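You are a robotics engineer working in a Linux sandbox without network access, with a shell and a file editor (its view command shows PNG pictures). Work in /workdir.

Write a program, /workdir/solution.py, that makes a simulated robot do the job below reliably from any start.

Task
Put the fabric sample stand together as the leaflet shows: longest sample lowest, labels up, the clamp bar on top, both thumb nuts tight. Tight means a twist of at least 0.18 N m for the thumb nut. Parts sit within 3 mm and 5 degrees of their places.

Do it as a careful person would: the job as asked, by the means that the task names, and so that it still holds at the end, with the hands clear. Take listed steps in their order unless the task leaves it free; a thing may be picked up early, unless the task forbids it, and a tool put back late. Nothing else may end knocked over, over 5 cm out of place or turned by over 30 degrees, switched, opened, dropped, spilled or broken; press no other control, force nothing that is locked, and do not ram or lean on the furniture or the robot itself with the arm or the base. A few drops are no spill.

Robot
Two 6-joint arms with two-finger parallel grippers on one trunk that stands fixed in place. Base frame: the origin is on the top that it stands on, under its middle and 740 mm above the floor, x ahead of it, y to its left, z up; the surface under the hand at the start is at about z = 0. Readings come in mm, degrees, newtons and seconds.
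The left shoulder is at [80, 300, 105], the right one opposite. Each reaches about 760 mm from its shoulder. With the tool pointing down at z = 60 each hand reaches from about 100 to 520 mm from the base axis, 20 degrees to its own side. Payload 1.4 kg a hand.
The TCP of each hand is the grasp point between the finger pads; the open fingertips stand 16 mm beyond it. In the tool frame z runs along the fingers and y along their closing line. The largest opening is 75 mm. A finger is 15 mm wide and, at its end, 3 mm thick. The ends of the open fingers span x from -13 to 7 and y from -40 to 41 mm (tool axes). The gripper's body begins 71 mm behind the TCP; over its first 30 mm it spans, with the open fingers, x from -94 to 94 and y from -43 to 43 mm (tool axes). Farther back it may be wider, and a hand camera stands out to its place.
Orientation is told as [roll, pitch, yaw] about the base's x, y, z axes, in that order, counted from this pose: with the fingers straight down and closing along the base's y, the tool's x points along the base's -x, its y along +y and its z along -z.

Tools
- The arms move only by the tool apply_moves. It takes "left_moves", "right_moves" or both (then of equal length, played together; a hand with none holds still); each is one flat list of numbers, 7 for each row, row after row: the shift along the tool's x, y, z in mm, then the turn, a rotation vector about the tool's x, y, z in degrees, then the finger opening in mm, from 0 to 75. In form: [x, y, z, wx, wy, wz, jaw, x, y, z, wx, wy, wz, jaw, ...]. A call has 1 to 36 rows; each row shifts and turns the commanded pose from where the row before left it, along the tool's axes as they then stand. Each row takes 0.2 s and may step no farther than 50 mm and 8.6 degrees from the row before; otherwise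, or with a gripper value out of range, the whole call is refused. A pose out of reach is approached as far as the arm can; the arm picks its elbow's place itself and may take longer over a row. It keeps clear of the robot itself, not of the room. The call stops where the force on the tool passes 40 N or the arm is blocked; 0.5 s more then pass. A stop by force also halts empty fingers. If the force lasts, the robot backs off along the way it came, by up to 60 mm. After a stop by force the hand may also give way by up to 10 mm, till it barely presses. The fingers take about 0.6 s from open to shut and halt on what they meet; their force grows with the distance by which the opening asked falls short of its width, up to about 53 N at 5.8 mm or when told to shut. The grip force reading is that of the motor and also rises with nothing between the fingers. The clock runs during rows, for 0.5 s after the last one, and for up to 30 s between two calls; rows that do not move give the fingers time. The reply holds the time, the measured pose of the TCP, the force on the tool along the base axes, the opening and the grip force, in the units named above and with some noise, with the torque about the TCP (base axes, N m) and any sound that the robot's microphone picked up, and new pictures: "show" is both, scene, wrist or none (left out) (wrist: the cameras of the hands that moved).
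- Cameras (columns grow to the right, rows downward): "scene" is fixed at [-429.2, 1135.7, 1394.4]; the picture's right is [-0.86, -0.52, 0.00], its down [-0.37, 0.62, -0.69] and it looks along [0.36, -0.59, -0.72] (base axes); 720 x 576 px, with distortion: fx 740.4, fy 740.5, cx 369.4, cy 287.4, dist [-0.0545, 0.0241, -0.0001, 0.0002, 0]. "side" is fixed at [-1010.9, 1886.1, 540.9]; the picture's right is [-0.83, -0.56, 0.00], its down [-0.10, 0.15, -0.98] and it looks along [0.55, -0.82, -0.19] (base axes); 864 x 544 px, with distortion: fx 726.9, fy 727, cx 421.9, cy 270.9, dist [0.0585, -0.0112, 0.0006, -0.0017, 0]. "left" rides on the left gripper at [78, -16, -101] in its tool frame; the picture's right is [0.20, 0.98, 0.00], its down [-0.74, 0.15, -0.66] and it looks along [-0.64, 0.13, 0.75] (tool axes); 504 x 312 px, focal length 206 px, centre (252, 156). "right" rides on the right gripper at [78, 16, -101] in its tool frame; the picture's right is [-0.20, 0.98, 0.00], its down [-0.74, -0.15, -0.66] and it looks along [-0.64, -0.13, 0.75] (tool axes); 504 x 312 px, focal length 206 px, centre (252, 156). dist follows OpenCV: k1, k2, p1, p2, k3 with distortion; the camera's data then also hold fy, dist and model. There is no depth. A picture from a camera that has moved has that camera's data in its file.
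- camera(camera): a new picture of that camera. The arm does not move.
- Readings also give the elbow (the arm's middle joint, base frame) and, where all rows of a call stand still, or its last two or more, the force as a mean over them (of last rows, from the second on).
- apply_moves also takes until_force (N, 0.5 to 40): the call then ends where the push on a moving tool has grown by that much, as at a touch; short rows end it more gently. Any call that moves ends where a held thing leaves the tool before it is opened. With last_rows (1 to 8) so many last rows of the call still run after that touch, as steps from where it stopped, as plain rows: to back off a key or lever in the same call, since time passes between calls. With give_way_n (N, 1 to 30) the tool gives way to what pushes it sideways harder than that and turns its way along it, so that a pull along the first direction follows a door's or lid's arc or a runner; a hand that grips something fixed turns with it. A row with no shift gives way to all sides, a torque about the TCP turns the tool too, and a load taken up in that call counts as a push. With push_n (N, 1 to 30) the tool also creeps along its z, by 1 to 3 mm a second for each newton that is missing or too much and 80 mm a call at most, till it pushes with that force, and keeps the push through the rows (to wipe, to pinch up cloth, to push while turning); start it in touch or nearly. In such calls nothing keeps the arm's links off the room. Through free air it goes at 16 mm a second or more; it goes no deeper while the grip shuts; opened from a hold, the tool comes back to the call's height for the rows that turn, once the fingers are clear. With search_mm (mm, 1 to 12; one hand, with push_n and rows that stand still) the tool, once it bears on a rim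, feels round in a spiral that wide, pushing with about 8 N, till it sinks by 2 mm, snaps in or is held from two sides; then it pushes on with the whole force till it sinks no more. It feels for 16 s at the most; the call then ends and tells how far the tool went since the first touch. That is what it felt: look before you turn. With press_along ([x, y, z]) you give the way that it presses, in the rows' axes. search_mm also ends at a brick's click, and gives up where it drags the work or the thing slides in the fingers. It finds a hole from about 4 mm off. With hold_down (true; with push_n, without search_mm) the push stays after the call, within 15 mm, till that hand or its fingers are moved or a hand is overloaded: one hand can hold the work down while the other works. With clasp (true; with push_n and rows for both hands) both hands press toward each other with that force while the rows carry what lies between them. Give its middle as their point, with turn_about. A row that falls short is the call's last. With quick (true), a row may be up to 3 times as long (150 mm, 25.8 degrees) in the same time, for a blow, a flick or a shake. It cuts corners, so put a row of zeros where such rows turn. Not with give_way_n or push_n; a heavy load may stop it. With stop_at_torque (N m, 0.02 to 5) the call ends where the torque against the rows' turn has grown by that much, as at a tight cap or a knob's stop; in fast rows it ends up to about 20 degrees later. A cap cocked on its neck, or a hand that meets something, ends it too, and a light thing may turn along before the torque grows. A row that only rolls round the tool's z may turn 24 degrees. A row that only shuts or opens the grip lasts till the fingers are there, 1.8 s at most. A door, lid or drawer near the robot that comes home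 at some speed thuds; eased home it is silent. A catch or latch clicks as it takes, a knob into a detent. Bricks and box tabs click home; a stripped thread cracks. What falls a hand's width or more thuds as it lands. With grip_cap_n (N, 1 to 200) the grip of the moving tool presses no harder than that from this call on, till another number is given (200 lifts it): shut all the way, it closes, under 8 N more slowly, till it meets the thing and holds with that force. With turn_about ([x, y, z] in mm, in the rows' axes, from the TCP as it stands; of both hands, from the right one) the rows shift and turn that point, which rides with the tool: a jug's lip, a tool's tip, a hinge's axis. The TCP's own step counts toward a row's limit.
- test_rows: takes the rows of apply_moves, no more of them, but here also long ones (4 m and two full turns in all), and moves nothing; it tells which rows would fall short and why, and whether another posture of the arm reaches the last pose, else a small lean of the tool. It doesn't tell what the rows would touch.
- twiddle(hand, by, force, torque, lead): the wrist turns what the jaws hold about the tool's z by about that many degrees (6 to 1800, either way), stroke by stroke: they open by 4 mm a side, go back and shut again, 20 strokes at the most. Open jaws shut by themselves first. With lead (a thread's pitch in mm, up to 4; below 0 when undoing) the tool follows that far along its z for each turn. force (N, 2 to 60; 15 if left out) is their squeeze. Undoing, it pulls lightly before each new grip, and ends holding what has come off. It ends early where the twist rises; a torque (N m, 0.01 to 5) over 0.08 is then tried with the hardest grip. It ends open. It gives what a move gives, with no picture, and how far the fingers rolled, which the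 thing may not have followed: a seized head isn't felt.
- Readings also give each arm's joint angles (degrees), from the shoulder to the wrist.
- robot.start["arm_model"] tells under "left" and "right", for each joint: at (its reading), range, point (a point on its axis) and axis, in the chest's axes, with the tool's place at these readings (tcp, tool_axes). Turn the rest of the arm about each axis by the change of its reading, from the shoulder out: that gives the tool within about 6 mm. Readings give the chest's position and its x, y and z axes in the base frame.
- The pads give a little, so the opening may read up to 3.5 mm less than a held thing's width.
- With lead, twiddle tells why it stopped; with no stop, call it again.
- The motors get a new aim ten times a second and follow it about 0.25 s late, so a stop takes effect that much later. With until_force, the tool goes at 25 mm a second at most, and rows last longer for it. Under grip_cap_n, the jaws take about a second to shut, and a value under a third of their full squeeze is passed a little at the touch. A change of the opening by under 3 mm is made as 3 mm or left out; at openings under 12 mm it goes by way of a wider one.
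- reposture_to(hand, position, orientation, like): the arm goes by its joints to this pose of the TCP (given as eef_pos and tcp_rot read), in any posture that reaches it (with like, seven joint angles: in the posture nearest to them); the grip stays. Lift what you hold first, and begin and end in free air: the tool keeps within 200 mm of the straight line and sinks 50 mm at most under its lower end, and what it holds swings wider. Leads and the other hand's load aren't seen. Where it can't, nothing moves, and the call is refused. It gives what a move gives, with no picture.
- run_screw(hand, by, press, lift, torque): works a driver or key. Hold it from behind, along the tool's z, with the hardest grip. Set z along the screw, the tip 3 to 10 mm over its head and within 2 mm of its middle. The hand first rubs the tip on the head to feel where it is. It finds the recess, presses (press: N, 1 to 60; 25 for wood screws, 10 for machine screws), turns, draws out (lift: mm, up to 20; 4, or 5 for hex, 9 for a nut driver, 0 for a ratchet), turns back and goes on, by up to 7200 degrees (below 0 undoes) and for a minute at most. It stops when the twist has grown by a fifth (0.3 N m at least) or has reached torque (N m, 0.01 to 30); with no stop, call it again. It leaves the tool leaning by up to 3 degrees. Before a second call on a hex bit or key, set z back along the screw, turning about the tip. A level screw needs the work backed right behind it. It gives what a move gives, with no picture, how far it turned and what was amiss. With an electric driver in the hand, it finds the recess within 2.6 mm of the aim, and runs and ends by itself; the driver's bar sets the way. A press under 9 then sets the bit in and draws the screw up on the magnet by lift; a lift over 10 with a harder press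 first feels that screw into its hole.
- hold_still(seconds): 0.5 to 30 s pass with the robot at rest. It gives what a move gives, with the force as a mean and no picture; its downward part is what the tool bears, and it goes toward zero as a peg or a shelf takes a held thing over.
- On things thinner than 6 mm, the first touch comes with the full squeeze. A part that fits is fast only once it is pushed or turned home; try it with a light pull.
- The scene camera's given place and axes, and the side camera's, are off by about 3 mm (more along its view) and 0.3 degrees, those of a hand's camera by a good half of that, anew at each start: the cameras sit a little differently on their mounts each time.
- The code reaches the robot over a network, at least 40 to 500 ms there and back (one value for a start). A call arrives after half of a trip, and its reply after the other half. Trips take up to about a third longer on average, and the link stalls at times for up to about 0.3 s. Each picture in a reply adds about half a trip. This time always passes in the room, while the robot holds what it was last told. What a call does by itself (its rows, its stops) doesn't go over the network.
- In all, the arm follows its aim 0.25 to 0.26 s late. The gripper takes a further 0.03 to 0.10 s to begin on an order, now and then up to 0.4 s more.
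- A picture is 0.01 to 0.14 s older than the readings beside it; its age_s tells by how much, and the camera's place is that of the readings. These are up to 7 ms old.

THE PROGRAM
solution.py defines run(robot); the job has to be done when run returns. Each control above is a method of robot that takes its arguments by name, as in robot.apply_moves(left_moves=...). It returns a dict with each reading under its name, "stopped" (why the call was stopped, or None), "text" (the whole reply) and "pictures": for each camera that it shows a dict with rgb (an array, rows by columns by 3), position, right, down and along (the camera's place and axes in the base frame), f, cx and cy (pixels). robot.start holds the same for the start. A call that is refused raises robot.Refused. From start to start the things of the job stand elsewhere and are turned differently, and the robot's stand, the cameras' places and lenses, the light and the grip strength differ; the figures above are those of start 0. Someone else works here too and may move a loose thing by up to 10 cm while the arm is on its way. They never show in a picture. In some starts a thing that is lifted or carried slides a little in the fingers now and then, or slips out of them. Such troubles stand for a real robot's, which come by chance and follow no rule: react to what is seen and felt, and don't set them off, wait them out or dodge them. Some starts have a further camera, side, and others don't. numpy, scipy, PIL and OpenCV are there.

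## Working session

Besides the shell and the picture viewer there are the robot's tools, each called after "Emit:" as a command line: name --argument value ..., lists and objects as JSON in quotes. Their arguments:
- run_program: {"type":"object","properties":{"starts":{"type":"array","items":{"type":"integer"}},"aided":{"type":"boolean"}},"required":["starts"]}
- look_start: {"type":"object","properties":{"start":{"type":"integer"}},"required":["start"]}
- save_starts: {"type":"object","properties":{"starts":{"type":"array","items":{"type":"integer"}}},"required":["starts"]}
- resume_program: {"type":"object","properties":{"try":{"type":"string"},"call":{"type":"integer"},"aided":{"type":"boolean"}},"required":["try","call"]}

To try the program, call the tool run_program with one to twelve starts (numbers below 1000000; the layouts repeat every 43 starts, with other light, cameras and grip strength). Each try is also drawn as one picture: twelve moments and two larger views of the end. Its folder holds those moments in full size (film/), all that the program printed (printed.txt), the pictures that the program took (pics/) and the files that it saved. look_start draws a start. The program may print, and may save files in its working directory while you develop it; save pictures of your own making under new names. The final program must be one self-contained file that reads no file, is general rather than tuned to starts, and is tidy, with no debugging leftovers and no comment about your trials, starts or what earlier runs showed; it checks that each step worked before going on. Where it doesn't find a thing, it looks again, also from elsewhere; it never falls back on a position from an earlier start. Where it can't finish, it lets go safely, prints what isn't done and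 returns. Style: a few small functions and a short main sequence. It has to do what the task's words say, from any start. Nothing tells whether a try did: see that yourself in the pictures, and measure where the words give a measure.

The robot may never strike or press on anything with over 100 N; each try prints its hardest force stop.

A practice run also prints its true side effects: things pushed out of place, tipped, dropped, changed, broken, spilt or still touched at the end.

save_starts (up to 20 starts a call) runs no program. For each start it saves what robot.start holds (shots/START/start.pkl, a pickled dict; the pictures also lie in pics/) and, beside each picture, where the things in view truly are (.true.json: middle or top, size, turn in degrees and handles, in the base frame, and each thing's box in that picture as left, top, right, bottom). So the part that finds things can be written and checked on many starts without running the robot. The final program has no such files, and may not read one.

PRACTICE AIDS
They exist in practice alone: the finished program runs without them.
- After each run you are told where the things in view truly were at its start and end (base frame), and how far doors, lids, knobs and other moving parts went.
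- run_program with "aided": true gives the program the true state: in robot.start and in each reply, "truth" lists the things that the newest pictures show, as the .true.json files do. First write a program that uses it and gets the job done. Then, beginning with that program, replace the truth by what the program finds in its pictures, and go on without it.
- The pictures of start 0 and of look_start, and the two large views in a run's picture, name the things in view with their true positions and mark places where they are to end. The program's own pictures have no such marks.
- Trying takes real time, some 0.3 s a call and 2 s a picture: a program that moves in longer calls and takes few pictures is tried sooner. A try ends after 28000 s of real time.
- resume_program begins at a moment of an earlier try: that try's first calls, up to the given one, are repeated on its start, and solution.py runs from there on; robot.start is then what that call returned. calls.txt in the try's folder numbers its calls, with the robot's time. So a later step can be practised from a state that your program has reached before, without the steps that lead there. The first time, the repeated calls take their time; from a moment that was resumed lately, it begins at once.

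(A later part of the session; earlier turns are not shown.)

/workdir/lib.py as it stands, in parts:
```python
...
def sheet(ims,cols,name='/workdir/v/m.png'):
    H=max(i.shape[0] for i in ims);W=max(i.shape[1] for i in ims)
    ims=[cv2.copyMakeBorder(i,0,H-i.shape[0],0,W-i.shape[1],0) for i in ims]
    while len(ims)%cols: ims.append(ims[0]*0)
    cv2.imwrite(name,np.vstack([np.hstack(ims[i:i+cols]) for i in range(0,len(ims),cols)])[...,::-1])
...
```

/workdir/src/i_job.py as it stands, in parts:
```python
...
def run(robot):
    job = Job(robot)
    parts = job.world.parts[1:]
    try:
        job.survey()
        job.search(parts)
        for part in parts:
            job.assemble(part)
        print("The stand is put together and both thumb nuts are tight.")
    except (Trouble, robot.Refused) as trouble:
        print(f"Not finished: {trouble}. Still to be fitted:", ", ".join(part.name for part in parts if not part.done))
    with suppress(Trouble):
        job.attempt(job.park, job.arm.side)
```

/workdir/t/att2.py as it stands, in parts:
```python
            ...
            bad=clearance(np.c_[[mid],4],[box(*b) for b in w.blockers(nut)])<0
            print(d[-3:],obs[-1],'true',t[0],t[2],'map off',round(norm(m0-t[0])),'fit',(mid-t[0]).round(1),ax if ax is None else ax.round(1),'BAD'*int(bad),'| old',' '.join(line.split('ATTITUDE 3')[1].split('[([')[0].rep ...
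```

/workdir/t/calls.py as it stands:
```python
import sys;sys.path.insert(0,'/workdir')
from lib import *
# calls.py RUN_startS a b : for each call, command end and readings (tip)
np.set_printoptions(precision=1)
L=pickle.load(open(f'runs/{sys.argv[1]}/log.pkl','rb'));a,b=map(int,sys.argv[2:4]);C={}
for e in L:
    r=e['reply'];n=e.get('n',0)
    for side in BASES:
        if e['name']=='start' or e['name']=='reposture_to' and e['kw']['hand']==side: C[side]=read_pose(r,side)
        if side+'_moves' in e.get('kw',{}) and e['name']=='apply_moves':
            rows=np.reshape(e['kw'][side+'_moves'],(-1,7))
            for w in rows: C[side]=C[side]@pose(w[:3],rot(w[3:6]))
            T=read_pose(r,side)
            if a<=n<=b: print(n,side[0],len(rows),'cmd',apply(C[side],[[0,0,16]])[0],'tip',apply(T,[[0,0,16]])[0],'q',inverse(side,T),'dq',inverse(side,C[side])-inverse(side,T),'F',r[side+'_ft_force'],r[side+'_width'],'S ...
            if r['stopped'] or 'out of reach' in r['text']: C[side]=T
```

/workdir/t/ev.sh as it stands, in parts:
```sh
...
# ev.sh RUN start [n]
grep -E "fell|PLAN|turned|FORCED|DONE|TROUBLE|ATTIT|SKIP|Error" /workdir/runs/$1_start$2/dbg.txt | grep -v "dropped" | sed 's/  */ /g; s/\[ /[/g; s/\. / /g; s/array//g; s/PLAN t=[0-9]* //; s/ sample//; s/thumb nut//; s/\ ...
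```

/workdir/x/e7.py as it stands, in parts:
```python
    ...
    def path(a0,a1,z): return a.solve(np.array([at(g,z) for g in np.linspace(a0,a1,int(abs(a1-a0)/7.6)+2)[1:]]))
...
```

```bash
cd /workdir; export OMP_NUM_THREADS=1 OPENBLAS_NUM_THREADS=1; python3 t/calls.py 044_start593 262 268 | cut -c1-220; python3 t/calls.py 044_start593 291 296 | cut -c1-220; python3 - <<'E'
import cv2,sys;sys.path.insert(0,'/workdir')
from lib import *
ims=[]
for n in (260,262,291):
    f=[x for k in (0,-1,-2,1) for x in glob.glob(f'runs/044_start593/d{n+k:04d}.jpg')][0]
    im=cv2.imread(f)[...,::-1];ims.append(cv2.resize(im,(756,int(im.shape[0]*756/im.shape[1]))))
ims.append(cv2.imread(sorted(glob.glob('shots/34/pics/*scene.png'))[0])[100:568,:,::-1])
sheet(ims,2)
E
```

```text
263 r 6 cmd [ 778.9 -274.    29. ] tip [ 781.  -280.9   36.7] q [ -3.4  65.1  48.3   8.8   5.5 -85.3] dq [ 0.4  0.2  1.2 -1.2  0.6  0.6] F [1.6, 0.0, 0.6] 0.0 
264 r 16 cmd [ 762.6 -279.1  -35.5] tip [ 782.5 -280.6   24.9] q [ -3.2  65.8  50.6   4.7   5.2 -85. ] dq [ 0.4  2.8  1.9  3.  -1.3  0.8] F [0.0, -0.3, 5.5] 0.0 
265 r 22 cmd [ 612.  -341.7   -0.7] tip [ 628.9 -338.    18. ] q [-12.2  35.6 108.9 -21.7  13.  -79.4] dq [-0.7 -0.4  1.9  2.8 -0.2  1. ] F [4.4, 0.2, 1.3] 0.0 
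266 r 21 cmd [ 461.3 -402.5    7.8] tip [ 472.7 -406.9   16.3] q [-30.4  14.9 140.2 -27.8  26.  -67.2] dq [-0.3 -0.7  1.5  1.5  0.2  0.8] F [1.8, 0.0, 0.3] 0.0 
267 r 6 cmd [ 472.4 -406.3   63.6] tip [ 470.3 -404.2   54.6] q [-30.2   6.9 137.6 -17.   25.9 -67.1] dq [-0.3 -0.7 -0.9  0.7  0.7  0.5] F [-0.7, -0.2, -1.4] 0.0 
268 r 14 cmd [ 497.4 -337.8   91.1] tip [ 496.1 -336.8   93.2] q [ -4.4  30.5  68.7  72.6 -14.5 -83.4] dq [ 0.1  0.9 -0.9  0.6 -0.5 -0.7] F [-1.6, -0.3, -0.9] 68.3 
292 r 6 cmd [ 781.6 -220.9   33.4] tip [ 783.7 -226.1   51.9] q [  2.7  64.5  46.   11.1  -1.3 -86.6] dq [ 0.2  1.3  0.9 -1.4  1.   0.8] F [0.2, 0.0, 0.9] 0.0 
293 r 16 cmd [ 765.4 -226.9  -35.3] tip [ 783.8 -226.2   24.5] q [  2.7  66.4  48.2   7.3  -1.4 -86.1] dq [ 0.2  3.1  1.6  2.5 -0.8  0.8] F [-1.6, 0.4, 3.2] 0.0 
294 r 22 cmd [ 612.4 -300.8    0.8] tip [ 629.8 -294.5   18.5] q [ -5.9  34.1 110.6 -22.4   6.5 -81.2] dq [-0.8 -0.7  1.9  3.1 -0.1  1.3] F [3.5, 0.6, 0.7] 0.0 
295 r 21 cmd [ 459.  -372.2   10.7] tip [ 469.6 -373.5   17.4] q [-24.2  11.  144.9 -30.2  20.  -69.5] dq [-0.6 -0.9  1.   2.1  0.4  1. ] F [1.7, 0.5, 0.6] 0.0 
296 r 6 cmd [ 470.3 -374.1   65.5] tip [ 467.7 -372.3   54.6] q [-24.3   3.  141.8 -18.7  20.3 -69. ] dq [-0.3 -1.1 -1.   1.1  0.5  0.3] F [0.2, 0.1, -0.6] 0.0 
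```

View /workdir/v/m.png

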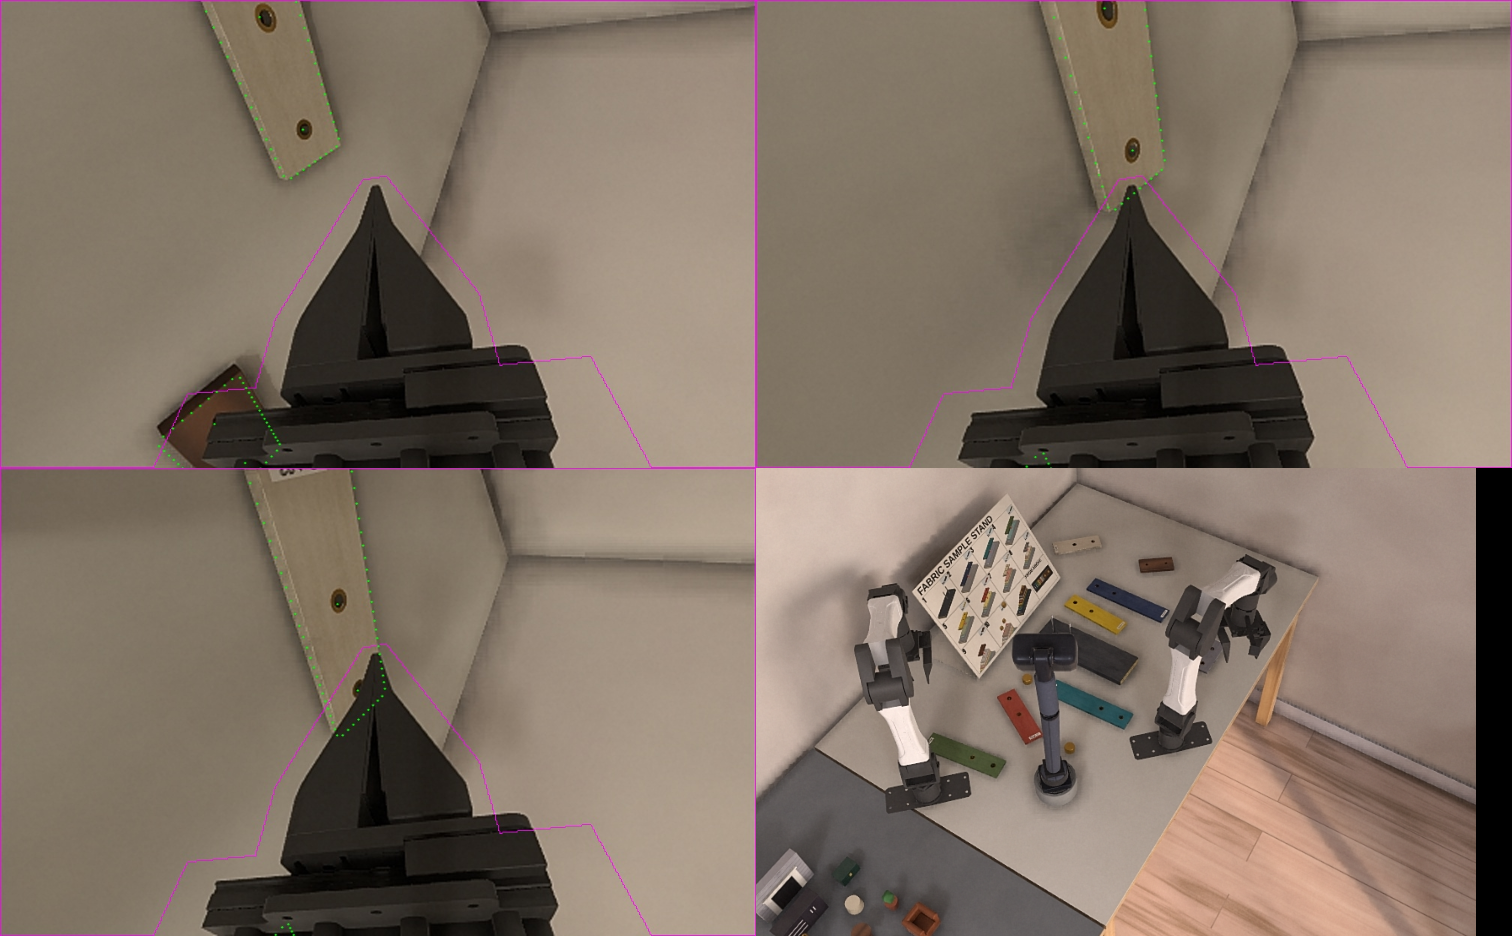

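```bash
cd /workdir; for s in 554 564 573 558 560 556; do echo "=== $s"; awk '/DONE clamp/{f=1} f' runs/044_start$s/dbg.txt | grep -E "fell|PLAN|TROUBLE|ATTIT|DONE|GAVE|  grip" | grep -v "dropped" | sed 's/  */ /g; s/\[ /[/g; s/array//g; s/thumb nut//; s/PLAN t=[0-9]*//; s/\.[0-9]//g; s/\. / /g; s/ATTITUDE 3/A/; s/TROUBLE/T/; s/ F \[.*//' | cut -c1-118 | tac | awk '{print} /fell/{exit}' | tac | head -17; done
```

```text
=== 554
[863] fell [([421, -68, 99], -52, 90), ([465, -80, 100], 66, 0)]
[871] A (([416, -66, 99]), ([-0., -0., -10.])) [([421, -68, 99], -52, 90), ([465, -80, 100], 66, 0)]
[879] A (([430, -149, 23]), False) [([421, -68, 99], -52, 90), ([465, -80, 100], 66, 0)]
[879] T the second  isn't where it was
[889] A (([419, -29, 67 ]), False) [([421, -68, 99], -52, 90), ([465, -80, 100], 66, 0)]
[889] T the second  isn't where it was
=== 564
[671] fell [([426, 117, 99], -98, 90), ([465, 120, 100], 132, 0)]
[679] A (([425, 117, 98]), ([10., -2., -0.])) [([426, 117, 99], -98, 90), ([465, 120, 100], 132, 0)]
[687] A (([481, 221, 13]), False) [([426, 117, 99], -98, 90), ([465, 120, 100], 132, 0)]
[687] T the second  isn't where it was
[697] A (([440 , 148, 53]), False) [([426, 117, 99], -98, 90), ([465, 120, 100], 132, 0)]
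[697] T the second  isn't where it was
=== 573
[565] fell [([459, -150, 98], -119, 115), ([132, -290, 14], 10, 90)]
[573] A (([448, -217, 61]), False) [([468, -89, 9], 96, 0), ([132, -290, 14], 10, 90)]
[573] T the second  isn't where it was
[584] A (([466, -87, 8]), ([0., 0., 10.])) [([468, -89, 9], 96, 0), ([132, -290, 14], 10, 90)]
[584]  second  [466 -87 0 0 ] ('mount', 'right', 0, ([0, 0 , 0 , 180 ]), 15, ([100 , 0 , 91, 15 ]))
[591] grip 25 52 tip [467 -86 4]
[604] DONE second  [([465, -180, 100], 112, 0), ([132, -290, 14], 10, 90)]
=== 558
[314] fell [([133, 194, 9], 175, 0), ([396, 33, 99], -124, 90)]
[322] A (([396, 32, 99]), ([0., 0., 10.])) [([133, 194, 9], 175, 0), ([396, 33, 99], -124, 90)]
[330] A (([424, 118, -2]), False) [([133, 194, 9], 175, 0), ([396, 33, 99], -124, 90)]
[330] T the first  isn't where it was
[340] A (([485 , 95, -43]), False) [([133, 194, 9], 175, 0), ([396, 33, 99], -124, 90)]
[340] T the first  isn't where it was
=== 560
[397] fell [([453, -40, 100], 107, 31), ([502, 55, 9], 63, 0)]
[405] A (([549, -156, 55]), False) [([453, -40, 100], 107, 31), ([502, 55, 9], 63, 0)]
[405] T the first  isn't where it was
[428] A (([449, -36 , 98]), ([0., 0., 10.])) [([453, -40, 100], 107, 31), ([502, 55, 9], 63, 0)]
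[428]  first  [449 -36 90 0 ] ('turn', 'right', 9, ([1, 0, 5, -150 ]), 28, ([264, 48, 5, 44]))
[432] grip 25 51 tip [450 -35 97]
[445] A (([264, 49 , 9]), ([0., 0., 10.])) [([268, 48, 9], 151, 0), ([502, 55, 9], 63, 0)]
[445]  first  [264 49 0 0 ] ('mount', 'right', 0, ([0 , 1, 0 , -90 ]), 24, ([100 , 0 , 91, -60 ]))
[452] grip 26 50 tip [264 52 3]
[453] T the fingers didn't close on the first  as they should
[464] A (([306 , 120, 38]), False) [([319, 93, 9], 160, 0), ([502, 55, 9], 63, 0)]
[464] T the first  isn't where it was
=== 556
[709] fell [([1023, -147, 14], -55, 90), ([524, 63, 9], 15, 0)]
[719] A (([523, 62, 6]), ([0., 0., 10.])) [([1020, -144, 14], -55, 90), ([524, 63, 9], 15, 0)]
[725] A (([523, 62 , 6]), ([0., 0., 10.])) [([1020, -144, 14], -55, 90), ([524, 63, 9], 15, 0)]
[725]  second  [523 62 0 0 ] None
[725] T neither arm can get at the second 
```

```bash
cd /workdir; ls; wc -l src/*.py; cat src/i_job.py
```

```text
__pycache__
build.py
ck
dev.py
devlog.py
kin.py
lib.py
pics
runs
shots
solution.py
solution_clean_1710.txt
solution_clean_1900.txt
src
src_bak_1005
src_bak_1130
src_bak_1300
src_bak_1445
src_bak_1600
src_bak_1710
src_bak_1900
src_bak_2030
src_bak_2215
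src_bak_2310
src_bak_2335
start0
t
v
vis.py
x
   141 src/a_geom.py
    87 src/b_parts.py
   241 src/c_view.py
   210 src/d_map.py
   453 src/e_plan.py
   166 src/f_arm.py
   256 src/g_find.py
   292 src/h_skills.py
   171 src/i_job.py
  2017 total
# ---------------------------------------------------------------- the job

NEAR_LOOKOUTS = [(25, 200, 15), (0, 190, 10), (55, 230, 12)]
FAR_LOOKOUTS = [(90, 190, 10), (-25, 200, 15), (-60, 190, 10), (-5, 300, 15), (35, 320, 20), (75, 300, 15),
                (-40, 320, 20), (0, 400, 28)]
BASE_LOOKOUTS = [(swing, 190, 12, -100) for swing in (15, -30, -60, -90)] + [(-60, 190, 12, 100)]


class Job:
    """The two arms at work on one stand."""

    def __init__(self, robot):
        self.robot, self.world = robot, World(robot.start)
        self.arms = {side: Arm(robot, self.world, side) for side in BASES}
        self.arm = None

    def use(self, side):
        if self.arm is not self.arms[side]:
            self.arm = self.arms[side]
            self.arm.sync()
        return self.arm

    def park(self, side):
        if norm(self.arms[side].joints - self.world.parked[side]) > 8:
            self.use(side).travel(self.world.parked[side])

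    def call(self, side):
        """The arm on this side, with the other one out of its way."""
        self.park(OTHER[side])
        return self.use(side)

    def overview(self):
        view = self.world.view("scene", self.robot.camera(camera="scene")["pictures"]["scene"])
        observe(self.world, view)
        return view

    def look_from(self, side, joints):
        arm = self.call(side)
        arm.jaw = 75.0
        arm.travel(joints)
        view = arm.look()
        observe(self.world, view)
        return view

    def survey(self):
        """Find the foot, and by it the walls and the leaflet, without reaching out."""
        world, views = self.world, [self.overview()]
        for side in BASES:
            self.park(side)
        views.append(self.overview())
        for entry in NEAR_LOOKOUTS:
            for side in BASES:
                views += [self.look_from(side, lookout(side, *entry)), self.overview()]
            if world.foot.where == "table":
                world.bench = world.frame(world.foot)
                world.leaflet = find_leaflet(world, views)
                if world.leaflet is not None:
                    break
        else:
            raise Trouble("the foot or the leaflet is nowhere to be seen")
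        for part, view in product(world.on("table"), views):
            if crosses_box(view.camera[:3, 3], world.frame(part)[None, :3, 3], *board(world.leaflet)):
                part.where = "lost"
        world.parked = {side: parking(world, side) for side in BASES}
        self.overview()

    def search(self, parts):
        """Look from one place after another, near where they were last seen first, till these parts are found."""
        world = self.world
        entries = NEAR_LOOKOUTS + FAR_LOOKOUTS + BASE_LOOKOUTS
        places = [(side, lookout(side, *entry)) for entry in entries for side in BASES]
        places = [(side, joints) for side, joints in places
                  if clearance(arm_balls(side, joints, hand_balls(75)), obstacles(world, side)) > 15]
        while places and (lost := [part for part in parts if part.where == "lost"]):
            part, tools = lost[0], np.array([forward(*place) for place in places])
            best = np.argmin(norm((tools - world.frame(part))[:, :2, 3], axis=1) / 200 + reluctance(part, tools))
            part.tried += (tools[best],) * part.fallen
            self.attempt(self.look_from, *places.pop(best))
            self.overview()

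    def attempt(self, step, *arguments):
        """Try a step; if it goes wrong, get the hand free and empty. Return what the step returns, or None."""
        try:
            return step(*arguments)
        except (Trouble, self.robot.Refused) as trouble:
            print(trouble)
        for _ in range(5):
            with suppress(Trouble, self.robot.Refused):
                return recover(self.arm)
        raise Trouble(f"the {self.arm.side} arm can't get free")

    def look_round(self, part):
        """Views of the part from three sides."""
        views = []
        for _ in range(3):
            side, tool = vantage(self.world, part, views, self.arm.side)
            part.tried += (tool,)
            views.append(self.look_from(side, self.arms[side].solve(tool)))
        return views

    def inspect(self, nut):
        """Learn how a nut lies."""
        world, views = self.world, self.look_round(nut)
        for view, (size, frame) in product(views, world.blockers(nut)):
            if size == nut.size:
                view.cover(nut.middle(frame) + CUBE * size / 2)
        middle, axis = attitude(views, nut.middle(world.frame(nut)))
        if axis is None or clearance(np.c_[[middle], 4], [box(*blocker) for blocker in world.blockers(nut)]) < 0:
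            nut.where = "lost"
            raise Trouble(f"the {nut.name} isn't where it was")
        nut.axis, nut.fallen = axis, middle[2] > 10
        world.place(nut, pose(middle - UP * nut.size[2] / 2), spread=3.0)

    def examine(self, part):
        """Learn how a flat part lies that has fallen; the edges alone don't tell that well where it leans steeply."""
        frame = leaning(self.world, [self.overview(), *self.look_round(part)], part)
        if part.fallen and frame is not None:
            self.world.place(part, frame, spread=8.0)

    def advance(self, part, again):
        """Mount the part, or bring it to where it can be mounted from."""
        if again and part.kind == "nut":
            self.inspect(part)
        plan = plan_for(self.world, part)
        if plan is None:
            part.where = "lost"
            raise Trouble(f"neither arm can get at the {part.name}")
        arm = self.call(plan.side)
        if plan.action == "drag":
            return drag(arm, part, plan.grasp, plan.target)
        (seize if plan.action == "turn" else take)(arm, part, plan.grasp)
        {"mount": mount, "lay": lay, "turn": tip_over, "flip": tip_over}[plan.action](arm, plan.target)

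    def fasten(self, nut):
        centre = self.world.frame(nut)[:3, 3]
        side = min(BASES, key=lambda side: strain(stroke_path(self.arms[side], centre)).max() + (side != self.arm.side))
        tighten(self.call(side), nut)

    def assemble(self, part):
        """Go on till the part is on the stand, and a nut tight."""
        foot = self.world.foot
        for attempt in range(16):
            if part.fallen and (part.kind != "nut" or part.where == "lost"):
                self.attempt(self.inspect if part.kind == "nut" else self.examine, part)
            self.search([foot, part])
            if "lost" not in (foot.where, part.where) and not part.done:
                self.attempt(*((self.fasten, part) if part.where == "stand" else (self.advance, part, attempt > 0)))
            if part.done:
                return
        raise Trouble(f"the {part.name} can't be fitted")


def lookout(side, swing, reach, lean, roll=0):
    """Joints that hold the hand's camera over the table; swing and roll count toward the other arm."""
    yaw, roll = (swing, roll) if side == "right" else (-swing, -roll)
    return inverse(side, tool_pose([*BASES[side], 190] + reach * unit(yaw), yaw, lean)) + roll * ROLL


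def run(robot):
    job = Job(robot)
    parts = job.world.parts[1:]
    try:
        job.survey()
        job.search(parts)
        for part in parts:
            job.assemble(part)
        print("The stand is put together and both thumb nuts are tight.")
    except (Trouble, robot.Refused) as trouble:
        print(f"Not finished: {trouble}. Still to be fitted:", ", ".join(part.name for part in parts if not part.done))
    with suppress(Trouble):
        job.attempt(job.park, job.arm.side)
```

```bash
cd /workdir; cat src/e_plan.py
```

```text
# ---------------------------------------------------------------- room to move

ROOM, CRUISE = 30.0, 140.0
BASE_SIZE = (92, 230, 64)
LEAFLET_TILT, LEAFLET_SIZE = 29.0, (420.0, 303.0)
FINGER_BALLS = np.array([[-10, 1.5, 14, 2], [5, 1.5, 14, 2], [-10, 4, 2, 5], [2, 4, 2, 5], [-14, 8, -18, 9],
                         [0, 8, -18, 9], [-22, 14, -45, 15], [-2, 14, -45, 15], [-48, 16, -55, 17],
                         [-78, 18, -64, 15]], float)
BODY_BALLS = np.array([[x, y, -86, 15] for x in (-78, -45, -12) for y in (-48, -16, 16, 48)]
                      + [[78, y, -101, 20] for y in (-16, 16)]
                      + [[35, 0, -105, 15], [-44, 0, -130, 38], [-44, 0, -175, 42]], float)
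TABLE_SIZE, WALL_BEHIND, WALL_RIGHT = (860.0, 1200.0), 415.0, 595.0
WHOLE_HAND = np.array([[0, 0, -25, 52], [-44, 0, -100, 70], [65, 0, -101, 36], [-44, 0, -175, 45]], float)
POLE_BALLS = np.array([[0, 0, 0, 64], [0, 0, 35, 60], [0, 0, 85, 42], [-160, 0, 600, 40], [-165, 0, 680, 45]]
                      + [[-0.37 * rise, 0, 110 + rise, 30] for rise in range(0, 460, 40)]
                      + [[-100, y, 660, 55] for y in (-45, 0, 45)], float)


def placed(frames, balls):
    """Balls (x, y, z, radius) carried by frames."""
    middles = apply(frames, balls[:, :3])
    return np.concatenate([middles, np.broadcast_to(balls[:, 3:], middles.shape[:-1] + (1,))], -1)


def part_balls(part):
    rim = part.outline(step=14)[0]
    points = np.r_[rim * (1 - part.size[2] / np.array(part.size)), rim[:len(rim) // 2] * [1, 0, 0]]
    return np.c_[points + UP * part.size[2] / 2, np.full(len(points), part.size[2] / 2)]


def hand_balls(jaw):
    finger = FINGER_BALLS + [0, jaw / 2, 0, 0]
    return np.r_[finger, finger * [1, -1, 1, 1], BODY_BALLS]


def link_balls(side, joints):
    """Balls over the elbow, the forearm and the wrist's motor."""
    points = arm_points(side, joints)
    shares = np.array([[0, 1, 0, 0], [0, 0.7, 0.3, 0], [0, 0.35, 0.65, 0], [0, 0, 1, 0]])
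    forearm = points[..., 2, :] - points[..., 1, :]
    motor = points[..., 3, :] + 60 * forearm / norm(forearm, axis=-1, keepdims=True)
    middles = np.concatenate([shares @ points, motor[..., None, :]], -2)
    radii = np.broadcast_to([[65.0], [65], [50], [42], [45]], middles.shape[:-1] + (1,))
    return np.concatenate([middles, radii], -1)


def arm_balls(side, joints, carried):
    return np.concatenate([placed(forward(side, joints), carried), link_balls(side, joints)], -2)


def whole_arm(side, joints):
    shoulder, elbow = arm_points(side, joints)[:2]
    return np.r_[np.linspace([*shoulder, 56], [*elbow, 38], 7), arm_balls(side, joints, WHOLE_HAND)]


def box(size, frame):
    """An obstacle: the frame of its middle, its half sizes, and a radius that rounds it."""
    return frame @ pose(UP * size[2] / 2), np.array(size) / 2, 0.0


def table(sunk=0.0):
    return box((4000, 4000, 200), pose((0, 0, -200 - sunk)))


def balls_as_obstacles(balls):
    return [(pose(ball[:3]), np.zeros(3), ball[3]) for ball in balls]


def board(leaflet):
    """The size and frame of the leaflet's board, from the frame of its lower edge."""
    return (4, *LEAFLET_SIZE), leaflet @ pose(turn=rot((0, LEAFLET_TILT, 0)))


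def trunk():
    return balls_as_obstacles(POLE_BALLS + [0, 0, 0, 9]) + [box(BASE_SIZE, pose((*base, 0))) for base in BASES.values()]


def limbs(side, postures):
    """What an arm can meet of itself and of the other arm."""
    own_shoulder = [[*BASES[side], 100, 80], [*BASES[side], 170, 45]]
    return balls_as_obstacles(np.r_[own_shoulder, whole_arm(OTHER[side], postures[OTHER[side]])])


def fixtures(world):
    """The robot's trunk and, once they are known, the walls, the posts and the leaflet."""
    things = trunk()
    if world.bench is not None:
        things += [box((200, 4000, 2000), world.bench @ pose((WALL_BEHIND + 100, 0, -100))),
                   box((4000, 200, 2000), world.bench @ pose((0, -WALL_RIGHT - 100, -100)))]
        things += [box((7, 7, z), world.frame(world.foot) @ pose((x, y, 0))) for x, y, z in POSTS]
    if world.leaflet is not None:
        things += [box(*board(world.leaflet)), box((190, LEAFLET_SIZE[0], 4), world.leaflet @ pose((93, 0, 0)))]
    return things


def obstacles(world, side=None, but=(), postures=None):
    """What the arm on this side has to keep clear of, with the other arm parked or as postures has it."""
    things = fixtures(world) + (limbs(side, postures or world.parked) if side else [])
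    return things + [box(part.size, world.frame(part)) for part in world.on("table", "stand") if part not in but]


def clearance(balls, things):
    """The least gap between each set of balls and the obstacles, up to ROOM."""
    middles, gap = balls[..., :3].reshape(-1, 3), np.full(balls[..., 0].size, np.inf)
    for frame, half, radius in things:
        reach = np.abs(frame[:3, :3]) @ half + radius + balls[..., 3].max() + ROOM
        near = np.flatnonzero(np.abs(middles[:, 0] - frame[0, 3]) < reach[0])
        near = near[(np.abs(middles[near, 1:] - frame[1:3, 3]) < reach[1:]).all(1)]
        beyond = np.abs((middles[near] - frame[:3, 3]) @ frame[:3, :3]) - half
        gap[near] = np.minimum(gap[near], norm(np.maximum(beyond, 0), axis=1) + np.minimum(beyond.max(1), 0) - radius)
    return np.minimum((gap.reshape(balls.shape[:-1]) - balls[..., 3]).min(-1), ROOM)


def parking(world, side):
    """Joints that hold an idle arm folded and swung as far outward as the walls allow."""
    options = FOLDED + np.sign(BASES[side][1]) * np.outer(range(50, -1, -10), SWING)
    return options[clearance(placed(forward(side, options), WHOLE_HAND), fixtures(world)).argmax()]


def strain(joints):
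    """A cost that grows toward the ends of the joints' ranges and with a straight elbow."""
    margin = np.minimum(joints - JOINT_LOW, JOINT_HIGH - joints)
    cost = (np.maximum(0, 1 - margin / [15, 15, 40, 10, 15, 15])**2).sum(-1) + (joints[..., 5] / 200)**2
    return np.where(margin.min(-1) < 0, np.inf, cost)


def rate(side, tools, jaw=None, things=(), rise=20.0):
    """The cost of coming down to these tool poses; endless where one is out of reach or blocked."""
    joints = inverse(side, tools)
    cost = strain(joints) + strain(inverse(side, raised(tools, rise))) / 2
    within = np.isfinite(cost)
    if things and within.any():
        gap = clearance(arm_balls(side, joints[within], hand_balls(jaw)), things)
        cost[within] += np.where(gap < 1, np.inf, 3 * np.maximum(0, 1 - gap / 12)**2)
    return cost


def crowding(world, side, tools, jaw):
    """A cost for poses near the robot's own body, which it keeps clear of by the readings of its motors."""
    joints = inverse(side, inv(world.stand(side)) @ tools)
    balls = arm_balls(side, joints - world.joint_error(side, joints, 0), hand_balls(jaw))
    gap = clearance(balls, trunk() + limbs(side, world.parked))
    return np.where(gap < -3, np.inf, 2 * np.maximum(0, 1 - gap / 15)**2)


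def lifted(side, joints, height):
    """Joints with the tool that much higher: straight up as far as is easy, the rest by the shoulder."""
    tool = forward(side, joints)
    rises = np.linspace(0, height, 9)
    straight = inverse(side, np.array([raised(tool, rise) for rise in rises]))
    best = np.argmin(strain(straight) - rises / 60)
    lever = norm(tool[:2, 3] - BASES[side]) - SHOULDER_OUT
    return (straight[best] if best else joints) - SHOULDER * np.degrees((height - rises[best]) / lever)


def detours(side, leave, arrive):
    """Lists of joint values to pass between these two: none, or ones with the hand drawn in and held high."""
    yield []
    for (height, lean), reach in product(((160, 12), (230, 30), (400, 70)), (200, 290, 380)):
        hub = inverse(side, tool_pose((*(BASES[side] + [reach, 0]), height), 0, lean))
        first, second = (np.r_[end[0], hub[1:5], end[5]] for end in (leave, arrive))
        yield from ([(first + second) / 2], [first, second], [first, first * (1 - ROLL), second * (1 - ROLL), second])


def route(world, side, start, goal, carried):
    """Joint values that lead from start to goal with the most room, or None; only its two ends may be tight."""
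    things = obstacles(world, side, postures=world.postures) + [table()]
    levers = LEVERS + ROLL * np.radians(norm(carried[:, :2], axis=1).max())
    leaves, arrives = ([lifted(side, end, max(0, CRUISE - forward(side, end)[2, 3])), end] for end in (start, goal))
    for leave, arrive in product(leaves, arrives):
        paths, costs = [[goal]] + [[leave, *between, arrive, goal] for between in detours(side, leave, arrive)], []
        for path in paths:
            joints = np.concatenate([np.linspace(here, there, int(norm((there - here) * levers) / 20) + 2)
                                     for here, there in zip([start, *path], path)])
            gap = clearance(arm_balls(side, joints, carried), things)
            gained = np.minimum(np.maximum.accumulate(gap), np.maximum.accumulate(gap[::-1])[::-1])
            if (gap >= gained - 1).all() and (gap < ROOM).sum() < 8:
                return path
            blocked, squeeze = (gap < np.minimum(3, np.minimum(gained, 1.5 * gained) - 2)).any(), 1 - gap / ROOM
            costs.append(np.inf if blocked else (1 + 20 * squeeze**2 + 200 * squeeze**5).sum())
        if np.isfinite(min(costs)):
            return paths[np.argmin(costs)]
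    return None


# ---------------------------------------------------------------- grasps and plans

LEANS = (-16, -8, 0, 8, 15, 20, 24, 28, 33, 38)


@dataclass
class Plan:
    """Which arm takes a part how, and whether it mounts, lays, drags, turns or flips it to the target."""
    cost: float
    action: str
    side: str
    grasp: np.ndarray
    target: np.ndarray


def grasps(part):
    """Tool poses in the part's frame, with their costs for carrying it and for mounting it."""
    if part.kind == "nut":
        yaws, leans = np.array(list(product(range(0, 360, 15), LEANS))).T
        tools = [tool_pose(unit(yaw) * lean / 20, yaw, lean) for yaw, lean in zip(yaws, leans)]
        return np.array(tools) @ TIP, 0 * leans, ((leans - 12) / 25)**2
    reach = part.size[0] / 2 - 12
    alongs = np.linspace(-reach, reach, int(reach / 6) + 1)
    yaws, alongs, leans = np.array(list(product((0, 180), alongs, LEANS))).T
    tools = [tool_pose((along, 0, 0), yaw, lean) for yaw, along, lean in zip(yaws, alongs, leans)]
    past_hole = alongs * np.cos(np.radians(yaws)) - part.holes[0, 0]
    mounting = (past_hole / 45)**2 + ((leans - 18) / 20)**2
    return np.array(tools) @ TIP, (alongs / 70)**2 + (leans / 60)**2, mounting


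def seats(world, part):
    """The frames that are right for the part on the stand, in the foot's frame."""
    mounted = world.on("stand")
    if part.kind == "nut":
        post = POSTS[-1 - sum(other.kind == "nut" for other in mounted)]
        return np.array([planar(*post[:2], yaw, post[2] - NUT_LEAD_IN) for yaw in range(0, 360, 15)])
    height = world.foot.size[2] + 0.6 + sum(other.size[2] for other in mounted)
    along = POSTS[1, 0] - part.holes[1, 0]
    return np.array([planar(along, 0, yaw, height) for yaw in ((0, 180) if part.kind == "bar" else (0,))])


def mounting_costs(world, part, side, tools):
    """For each grasp the cost of mounting the part with it, and the seat that suits it best."""
    frames = seats(world, part)
    things = obstacles(world, side, but=[part, world.foot] + world.on("stand"))
    seated = world.frame(world.foot) @ frames[:, None] @ tools
    over_posts = raised(seated, POSTS[0, 2] + 15 - frames[0, 2, 3])
    cost = 2 * rate(side, over_posts, rise=8)
    if part.kind != "nut":
        cost += rate(side, seated, part.opening, things, rise=0) / 2
    return cost.min(0), frames[cost.argmin(0)]


def free_spots(world, part):
    """Frames on the table where the part would lie clear of everything."""
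    yaws = range(0, 360, 20) if part.kind != "nut" else (0,)
    spots = np.array([planar(*spot) for spot in product(range(140, 520, 25), range(-475, 500, 25), yaws)])
    corners = apply(spots, np.array(list(product((-0.5, 0.5), (-0.5, 0.5), (0,)))) * part.size)
    on_table = (np.abs(apply(inv(world.bench), corners)[..., :2]) < np.array(TABLE_SIZE) / 2 - 50).all((1, 2))
    spots, things = spots[on_table & (corners[..., 0].min(-1) > 60)], obstacles(world, but=[part])
    if world.foot.where == "lost":
        things.append(box(np.add(world.foot.size, [150, 150, 0]), world.frame(world.foot)))
    spots = spots[clearance(placed(spots, np.array([[0, 0, 4, part.size[1] / 2]])), things) > 10]
    return spots[clearance(placed(spots, part_balls(part)), things) > 14]


def remoteness(frames):
    """A cost for places far from the middle of the table."""
    return norm(frames[..., :2, 3] - [300, 0], axis=-1) / 200


def flipping_costs(world, part, side, tools):
    """For each grasp the cost of standing the part past upright on its far end, and its frame there."""
    spots, things = free_spots(world, part)[::3], obstacles(world, side, [part]) + [table()]
    costs, frames = np.full(len(tools), np.inf), np.zeros_like(tools)
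    alongs = (tools @ inv(TIP))[:, 0, 3]
    for index in np.flatnonzero(np.abs(alongs) > part.size[0] / 2 - 13) if len(spots) else ():
        end = np.sign(alongs[index])
        half = end * part.size[0] / 2
        tipped = spots @ pose((0.8 * half, 0, 0), rot((0, -end * 115, 0))) @ pose((half, 0, -part.size[2]))
        cost = rate(side, tipped @ tools[index], part.opening, things) + remoteness(spots)
        costs[index], frames[index] = cost.min(), tipped[cost.argmin()]
    return costs, frames


def over_stand(world, start, goals):
    """Whether the straight ways from start to the goals lead over the stand."""
    start, goals = (frames[..., :3, 3] * [1, 1, 0] + UP for frames in (start, goals))
    return crosses_box(start, goals, world.foot.size, world.frame(world.foot), 10)


def transfers(world, part, tools, pick, finish):
    """Plans that lay the part on a free spot from which it can be taken by a grasp that suits the next step."""
    spots, things = free_spots(world, part), {side: obstacles(world, side, but=[part]) for side in BASES}

    def cheapest(costs, check_room):
        best = {side: np.argsort(costs[side])[:14] for side in BASES}
        totals = np.hstack([costs[side][best[side]] + rate(side, spots[:, None] @ tools[best[side]], part.opening,
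                                                           things[side] if check_room else ()) for side in BASES])
        choices = [(side, tools[index]) for side in BASES for index in best[side]]
        return totals.min(1), [choices[k] for k in totals.argmin(1)]

    if len(spots):
        spots = spots[np.argsort(cheapest(pick, False)[0] + np.minimum(cheapest(finish, False)[0], 20))[:250]]
        (laying, choices), taking = cheapest(pick, True), cheapest(finish, True)[0]
        costs = 2.5 + laying + np.minimum(taking, 20) + over_stand(world, world.frame(part), spots)
        for spot, cost, choice in zip(spots, costs, choices):
            yield Plan(cost, "lay", *choice, spot)


def pressings(world, part, side, spot, things):
    """Tool poses that press the shut fingers on a spot of the part's face, with their costs; a flat hand slides."""
    leans, rolls = np.array(list(product((15, 25, 35, 42, 54), (0, -90, 90, -105, 105)))).T
    hands = np.array([tool_pose((0, 0, 0), 0, lean) @ planar(-5 * (roll == 0), 0, roll) @ TIP
                      for lean, roll in zip(leans, rolls)])
    point = apply(world.frame(part), [spot + UP * part.size[2]])[0]
    tools = pose(point, rot(UP * heading(point[:2] - BASES[side]))) @ hands
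    cost = rate(side, tools, 0, things, rise=0) + crowding(world, side, tools, 0) + reluctance(part, tools)
    return tools, cost + leans / 100 + 8 * (leans > 45)


def drags(world, part):
    """Plans that draw a flat part toward an arm."""
    frame, balls, rim = world.frame(part), part_balls(part), part.outline(step=30)[0]
    for side, (inset, risk), edge in product(BASES, ((14, 0), (7, 1)), rim):
        things, spot = obstacles(world, side, but=[part]), edge * (1 - np.array([2, 2, 0]) * inset / part.size)
        tools, cost = pressings(world, part, side, spot, things + [table()])
        outward = apply(frame, [spot])[0, :2] - BASES[side]
        least_gap = min(8, clearance(placed(frame, balls), things) - 1)
        for veer in (0, -20, 20) if np.isfinite(cost.min()) else ():
            for way in np.arange(30, norm(outward) - 380, 30):
                shift = pose(-way * unit(heading(outward) + veer))
                if clearance(placed(shift @ frame, balls), things) < least_gap:
                    break
                total = cost + rate(side, shift @ tools, 0, things + [table()]) + risk + abs(veer) / 40
                yield Plan(9 + total.min() + (norm(outward) - way - 380) / 40, "drag", side,
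                           inv(frame) @ tools[total.argmin()], shift @ frame)


def freeings(world, part):
    """Plans that draw a flat part away from what leaves no room for a finger beside it."""
    frame, shifts = world.frame(part), np.array([pose(45 * unit(angle)) for angle in range(0, 360, 15)])
    balls, things = part_balls(part), obstacles(world, but=[part])
    gaps = clearance(placed(shifts @ frame, balls)[:, :, None], things)
    best = np.argmax(gaps.min(1) + gaps.mean(1))
    if clearance(placed(frame, balls), things) < min(24, gaps[best].min() - 3):
        for side, along, across in product(BASES, (0, -20, 20, -40, 40), (0, -12, 12)):
            things = obstacles(world, side, but=[part]) + [table()]
            tools, cost = pressings(world, part, side, np.array([along, across, 0]), things)
            cost += rate(side, shifts[best] @ tools, 0, things) + abs(along) / 30 + abs(across) / 30
            yield Plan(8 + cost.min(), "drag", side, inv(frame) @ tools[cost.argmin()], shifts[best] @ frame)


def turnings(world, nut):
    """Plans that grip a nut in any way that the room allows and set it down as nearly upright as the wrist can."""
    yaws, leans, cants = np.array(list(product(range(0, 360, 15), range(-42, 43, 14), (0, -12, 12, -24, 24)))).T
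    hands = np.array([tool_pose((0, 0, 0), yaw, lean) @ pose(turn=rot((cant, 0, 0))) @ raised(TIP, 3)
                      for yaw, lean, cant in zip(yaws, leans, cants)])
    frame, level, jaw = world.frame(nut), hands[cants == 0], nut.opening
    picks = pose(nut.middle(frame)) @ hands
    lays = raised(free_spots(world, nut)[::7, None], 14) @ level
    ahead, across, along = (nut.axis @ picks[:, :3, :3]).T
    upright = (np.outer(ahead, level[:, 2, 0]) + np.outer(along, level[:, 2, 2])) / np.hypot(ahead, along)[:, None]
    landing = np.interp(upright, np.cos(np.radians([115, 108, 90, 70, 55, 48, 20])), [99, 14, 10, 12, 99, 3, 0])
    for side in BASES:
        things = obstacles(world, side, [nut])
        pick = rate(side, picks, jaw, things + [table(5)]) + crowding(world, side, picks, jaw)
        pick += reluctance(nut, picks) + (across / 0.3)**4 + (cants / 30)**2
        lay = rate(side, lays, jaw, things + [table(5)]) + remoteness(lays)
        total = pick[:, None] + lay.min(0) + landing
        first, second = np.unravel_index(total.argmin(), total.shape)
        grasp = inv(frame) @ picks[first]
        yield Plan(9 + total.min(), "turn", side, grasp, lays[lay[:, second].argmin(), second] @ inv(grasp))


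def on_edge(part, upper):
    """The frame, in that of a spot, of a flat part that leans over it with the edge on this side raised."""
    edge = np.array([0, upper * part.size[1] / 2, 0])
    return pose(-edge, rot((upper * 52, 0, 0))) @ pose(edge)


def rightings(world, part):
    """Plans that take a steeply leaning flat part by the faces at its upper edge and tip it onto a free spot."""
    frame, reach, edge = world.frame(part), part.size[0] / 2 - 20, part.size[1] / 2
    upper, part.width, part.leeway = np.sign(frame[2, 1]), part.size[2], 26.0
    options = np.array(list(product(np.linspace(-reach, reach, 11), (12, 22), (0, 14), (0, 180), range(-28, 43, 14))))
    tools = np.array([pose((along, upper * (edge - depth), part.width / 2), rot((upper * (cant - 90), 0, 0)))
                      @ tool_pose((0, 0, 0), yaw, lean) @ TIP for along, depth, cant, yaw, lean in options])
    spots, picks = free_spots(world, part) @ on_edge(part, upper), frame @ tools
    for side in BASES if len(spots) else ():
        things = obstacles(world, side, [part]) + [table(12)]
        cost = rate(side, picks, part.opening, things) + crowding(world, side, picks, part.opening)
        cost += reluctance(part, picks) + (options - [0, 22, 0, 0, 0])**2 @ np.array([60, 12, 14, np.inf, 50])**-2
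        for index in np.argsort(cost)[:16]:
            total = rate(side, spots @ tools[index], part.opening, things) + remoteness(spots)
            yield Plan(cost[index] + total.min(), "turn", side, tools[index], spots[total.argmin()])


def reluctance(part, tools):
    """A cost for tool poses like those that have been tried on the part in vain."""
    return sum(2 * np.exp(-(norm(tools[:, :3, 3] - tried[:3, 3], axis=1) / 25)**2
                          - (norm(tools[:, :3, :3] - tried[:3, :3], axis=(1, 2)) / 0.6)**2) for tried in part.tried)


def vantage(world, part, views, last_side):
    """An arm and a tool pose from which its camera has a free sight of the part, unlike that of the views."""
    middle, options = part.middle(world.frame(part)), []
    over, back = (middle, 0) if part.kind == "nut" else (np.r_[middle[:2], 110], 100)
    yaws, leans, heights = np.array(list(product(range(0, 360, 15), (0, 15, 30, 40), (65, 110)))).T
    tools = np.array([tool_pose(over + UP * height - back * unit(yaw), yaw, lean)
                      for yaw, lean, height in zip(yaws, leans, heights)])
    for side in BASES:
        eyes = (tools @ world.mounts[side])[:, :3, 3]
        cost = rate(side, tools, 75, obstacles(world, side), 0) + reluctance(part, tools) + 3 * (side != last_side)
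        cost += 8 * np.any([crosses_box(middle, eyes, *blocker) for blocker in world.blockers(part)], axis=0)
        for view in views:
            cost += 8 * np.exp(-(wrap(heading(eyes - middle) - heading(view.camera[:3, 3] - middle)) / 50)**2)
        cost += ((leans - 25) / 20)**2 + heights / 25
        options.append((cost.min(), side, tools[cost.argmin()]))
    cost, side, tool = min(options, key=lambda option: option[0])
    if np.isinf(cost):
        part.where = "lost"
        raise Trouble(f"neither arm can get near the {part.name}")
    return side, tool


def picking_costs(world, part, tools):
    """For each arm the costs of these grasps; the fingers open less widely where only that leaves them room."""
    picks, unfit = world.frame(part) @ tools, part.kind == "nut" and (part.upset or part.fallen)
    for leeway in (18.0, 9.0, 18.0) if world.frame(part)[2, 2] > 0.87 else (9.0,):
        part.width, part.leeway, costs = part.size[1], leeway, {}
        for side in BASES:
            things = obstacles(world, side, [part]) + [table(12)]
            costs[side] = rate(side, raised(picks, 3 * part.fallen), part.opening, things) + reluctance(part, picks)
            costs[side] += crowding(world, side, picks, part.size[1] + 18) + 99 * unfit
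        if min(cost.min() for cost in costs.values()) < 99:
            break
    return costs


def fittings(world, part):
    """Plans that mount the part, or flip it if it lies label down, or else bring it nearer to that."""
    tools, carrying, mounting = grasps(part)
    pick, plans, finish = picking_costs(world, part, tools), [], {}
    action, costs = ("flip", flipping_costs) if part.kind == "sample" and part.upset else ("mount", mounting_costs)
    for side in BASES:
        cost, targets = costs(world, part, side, tools)
        finish[side] = cost + (carrying + mounting) * (action == "mount")
        total, pick[side] = pick[side] + finish[side], pick[side] + carrying
        plans.append(Plan(total.min(), action, side, tools[total.argmin()], targets[total.argmin()]))
    if min(plan.cost for plan in plans) > 3.5:
        plans += transfers(world, part, tools, pick, finish)
    if min(plan.cost for plan in plans) > 9:
        if part.kind == "nut":
            plans += turnings(world, part)
        elif world.height(part) < 24:
            plans += [*freeings(world, part), *drags(world, part)]
    return plans


def plan_for(world, part):
    """The best plan for the part as it lies, or None."""
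    tilt = np.degrees(np.arccos(min(1, world.frame(part)[2, 2]))) * (part.kind != "nut")
    for plans in [fittings] if tilt < 30 else [fittings, rightings] if tilt < 45 else [rightings, fittings]:
        best = min(plans(world, part), key=lambda plan: plan.cost, default=None)
        if best and best.cost < 99:
            return best
    return None
```

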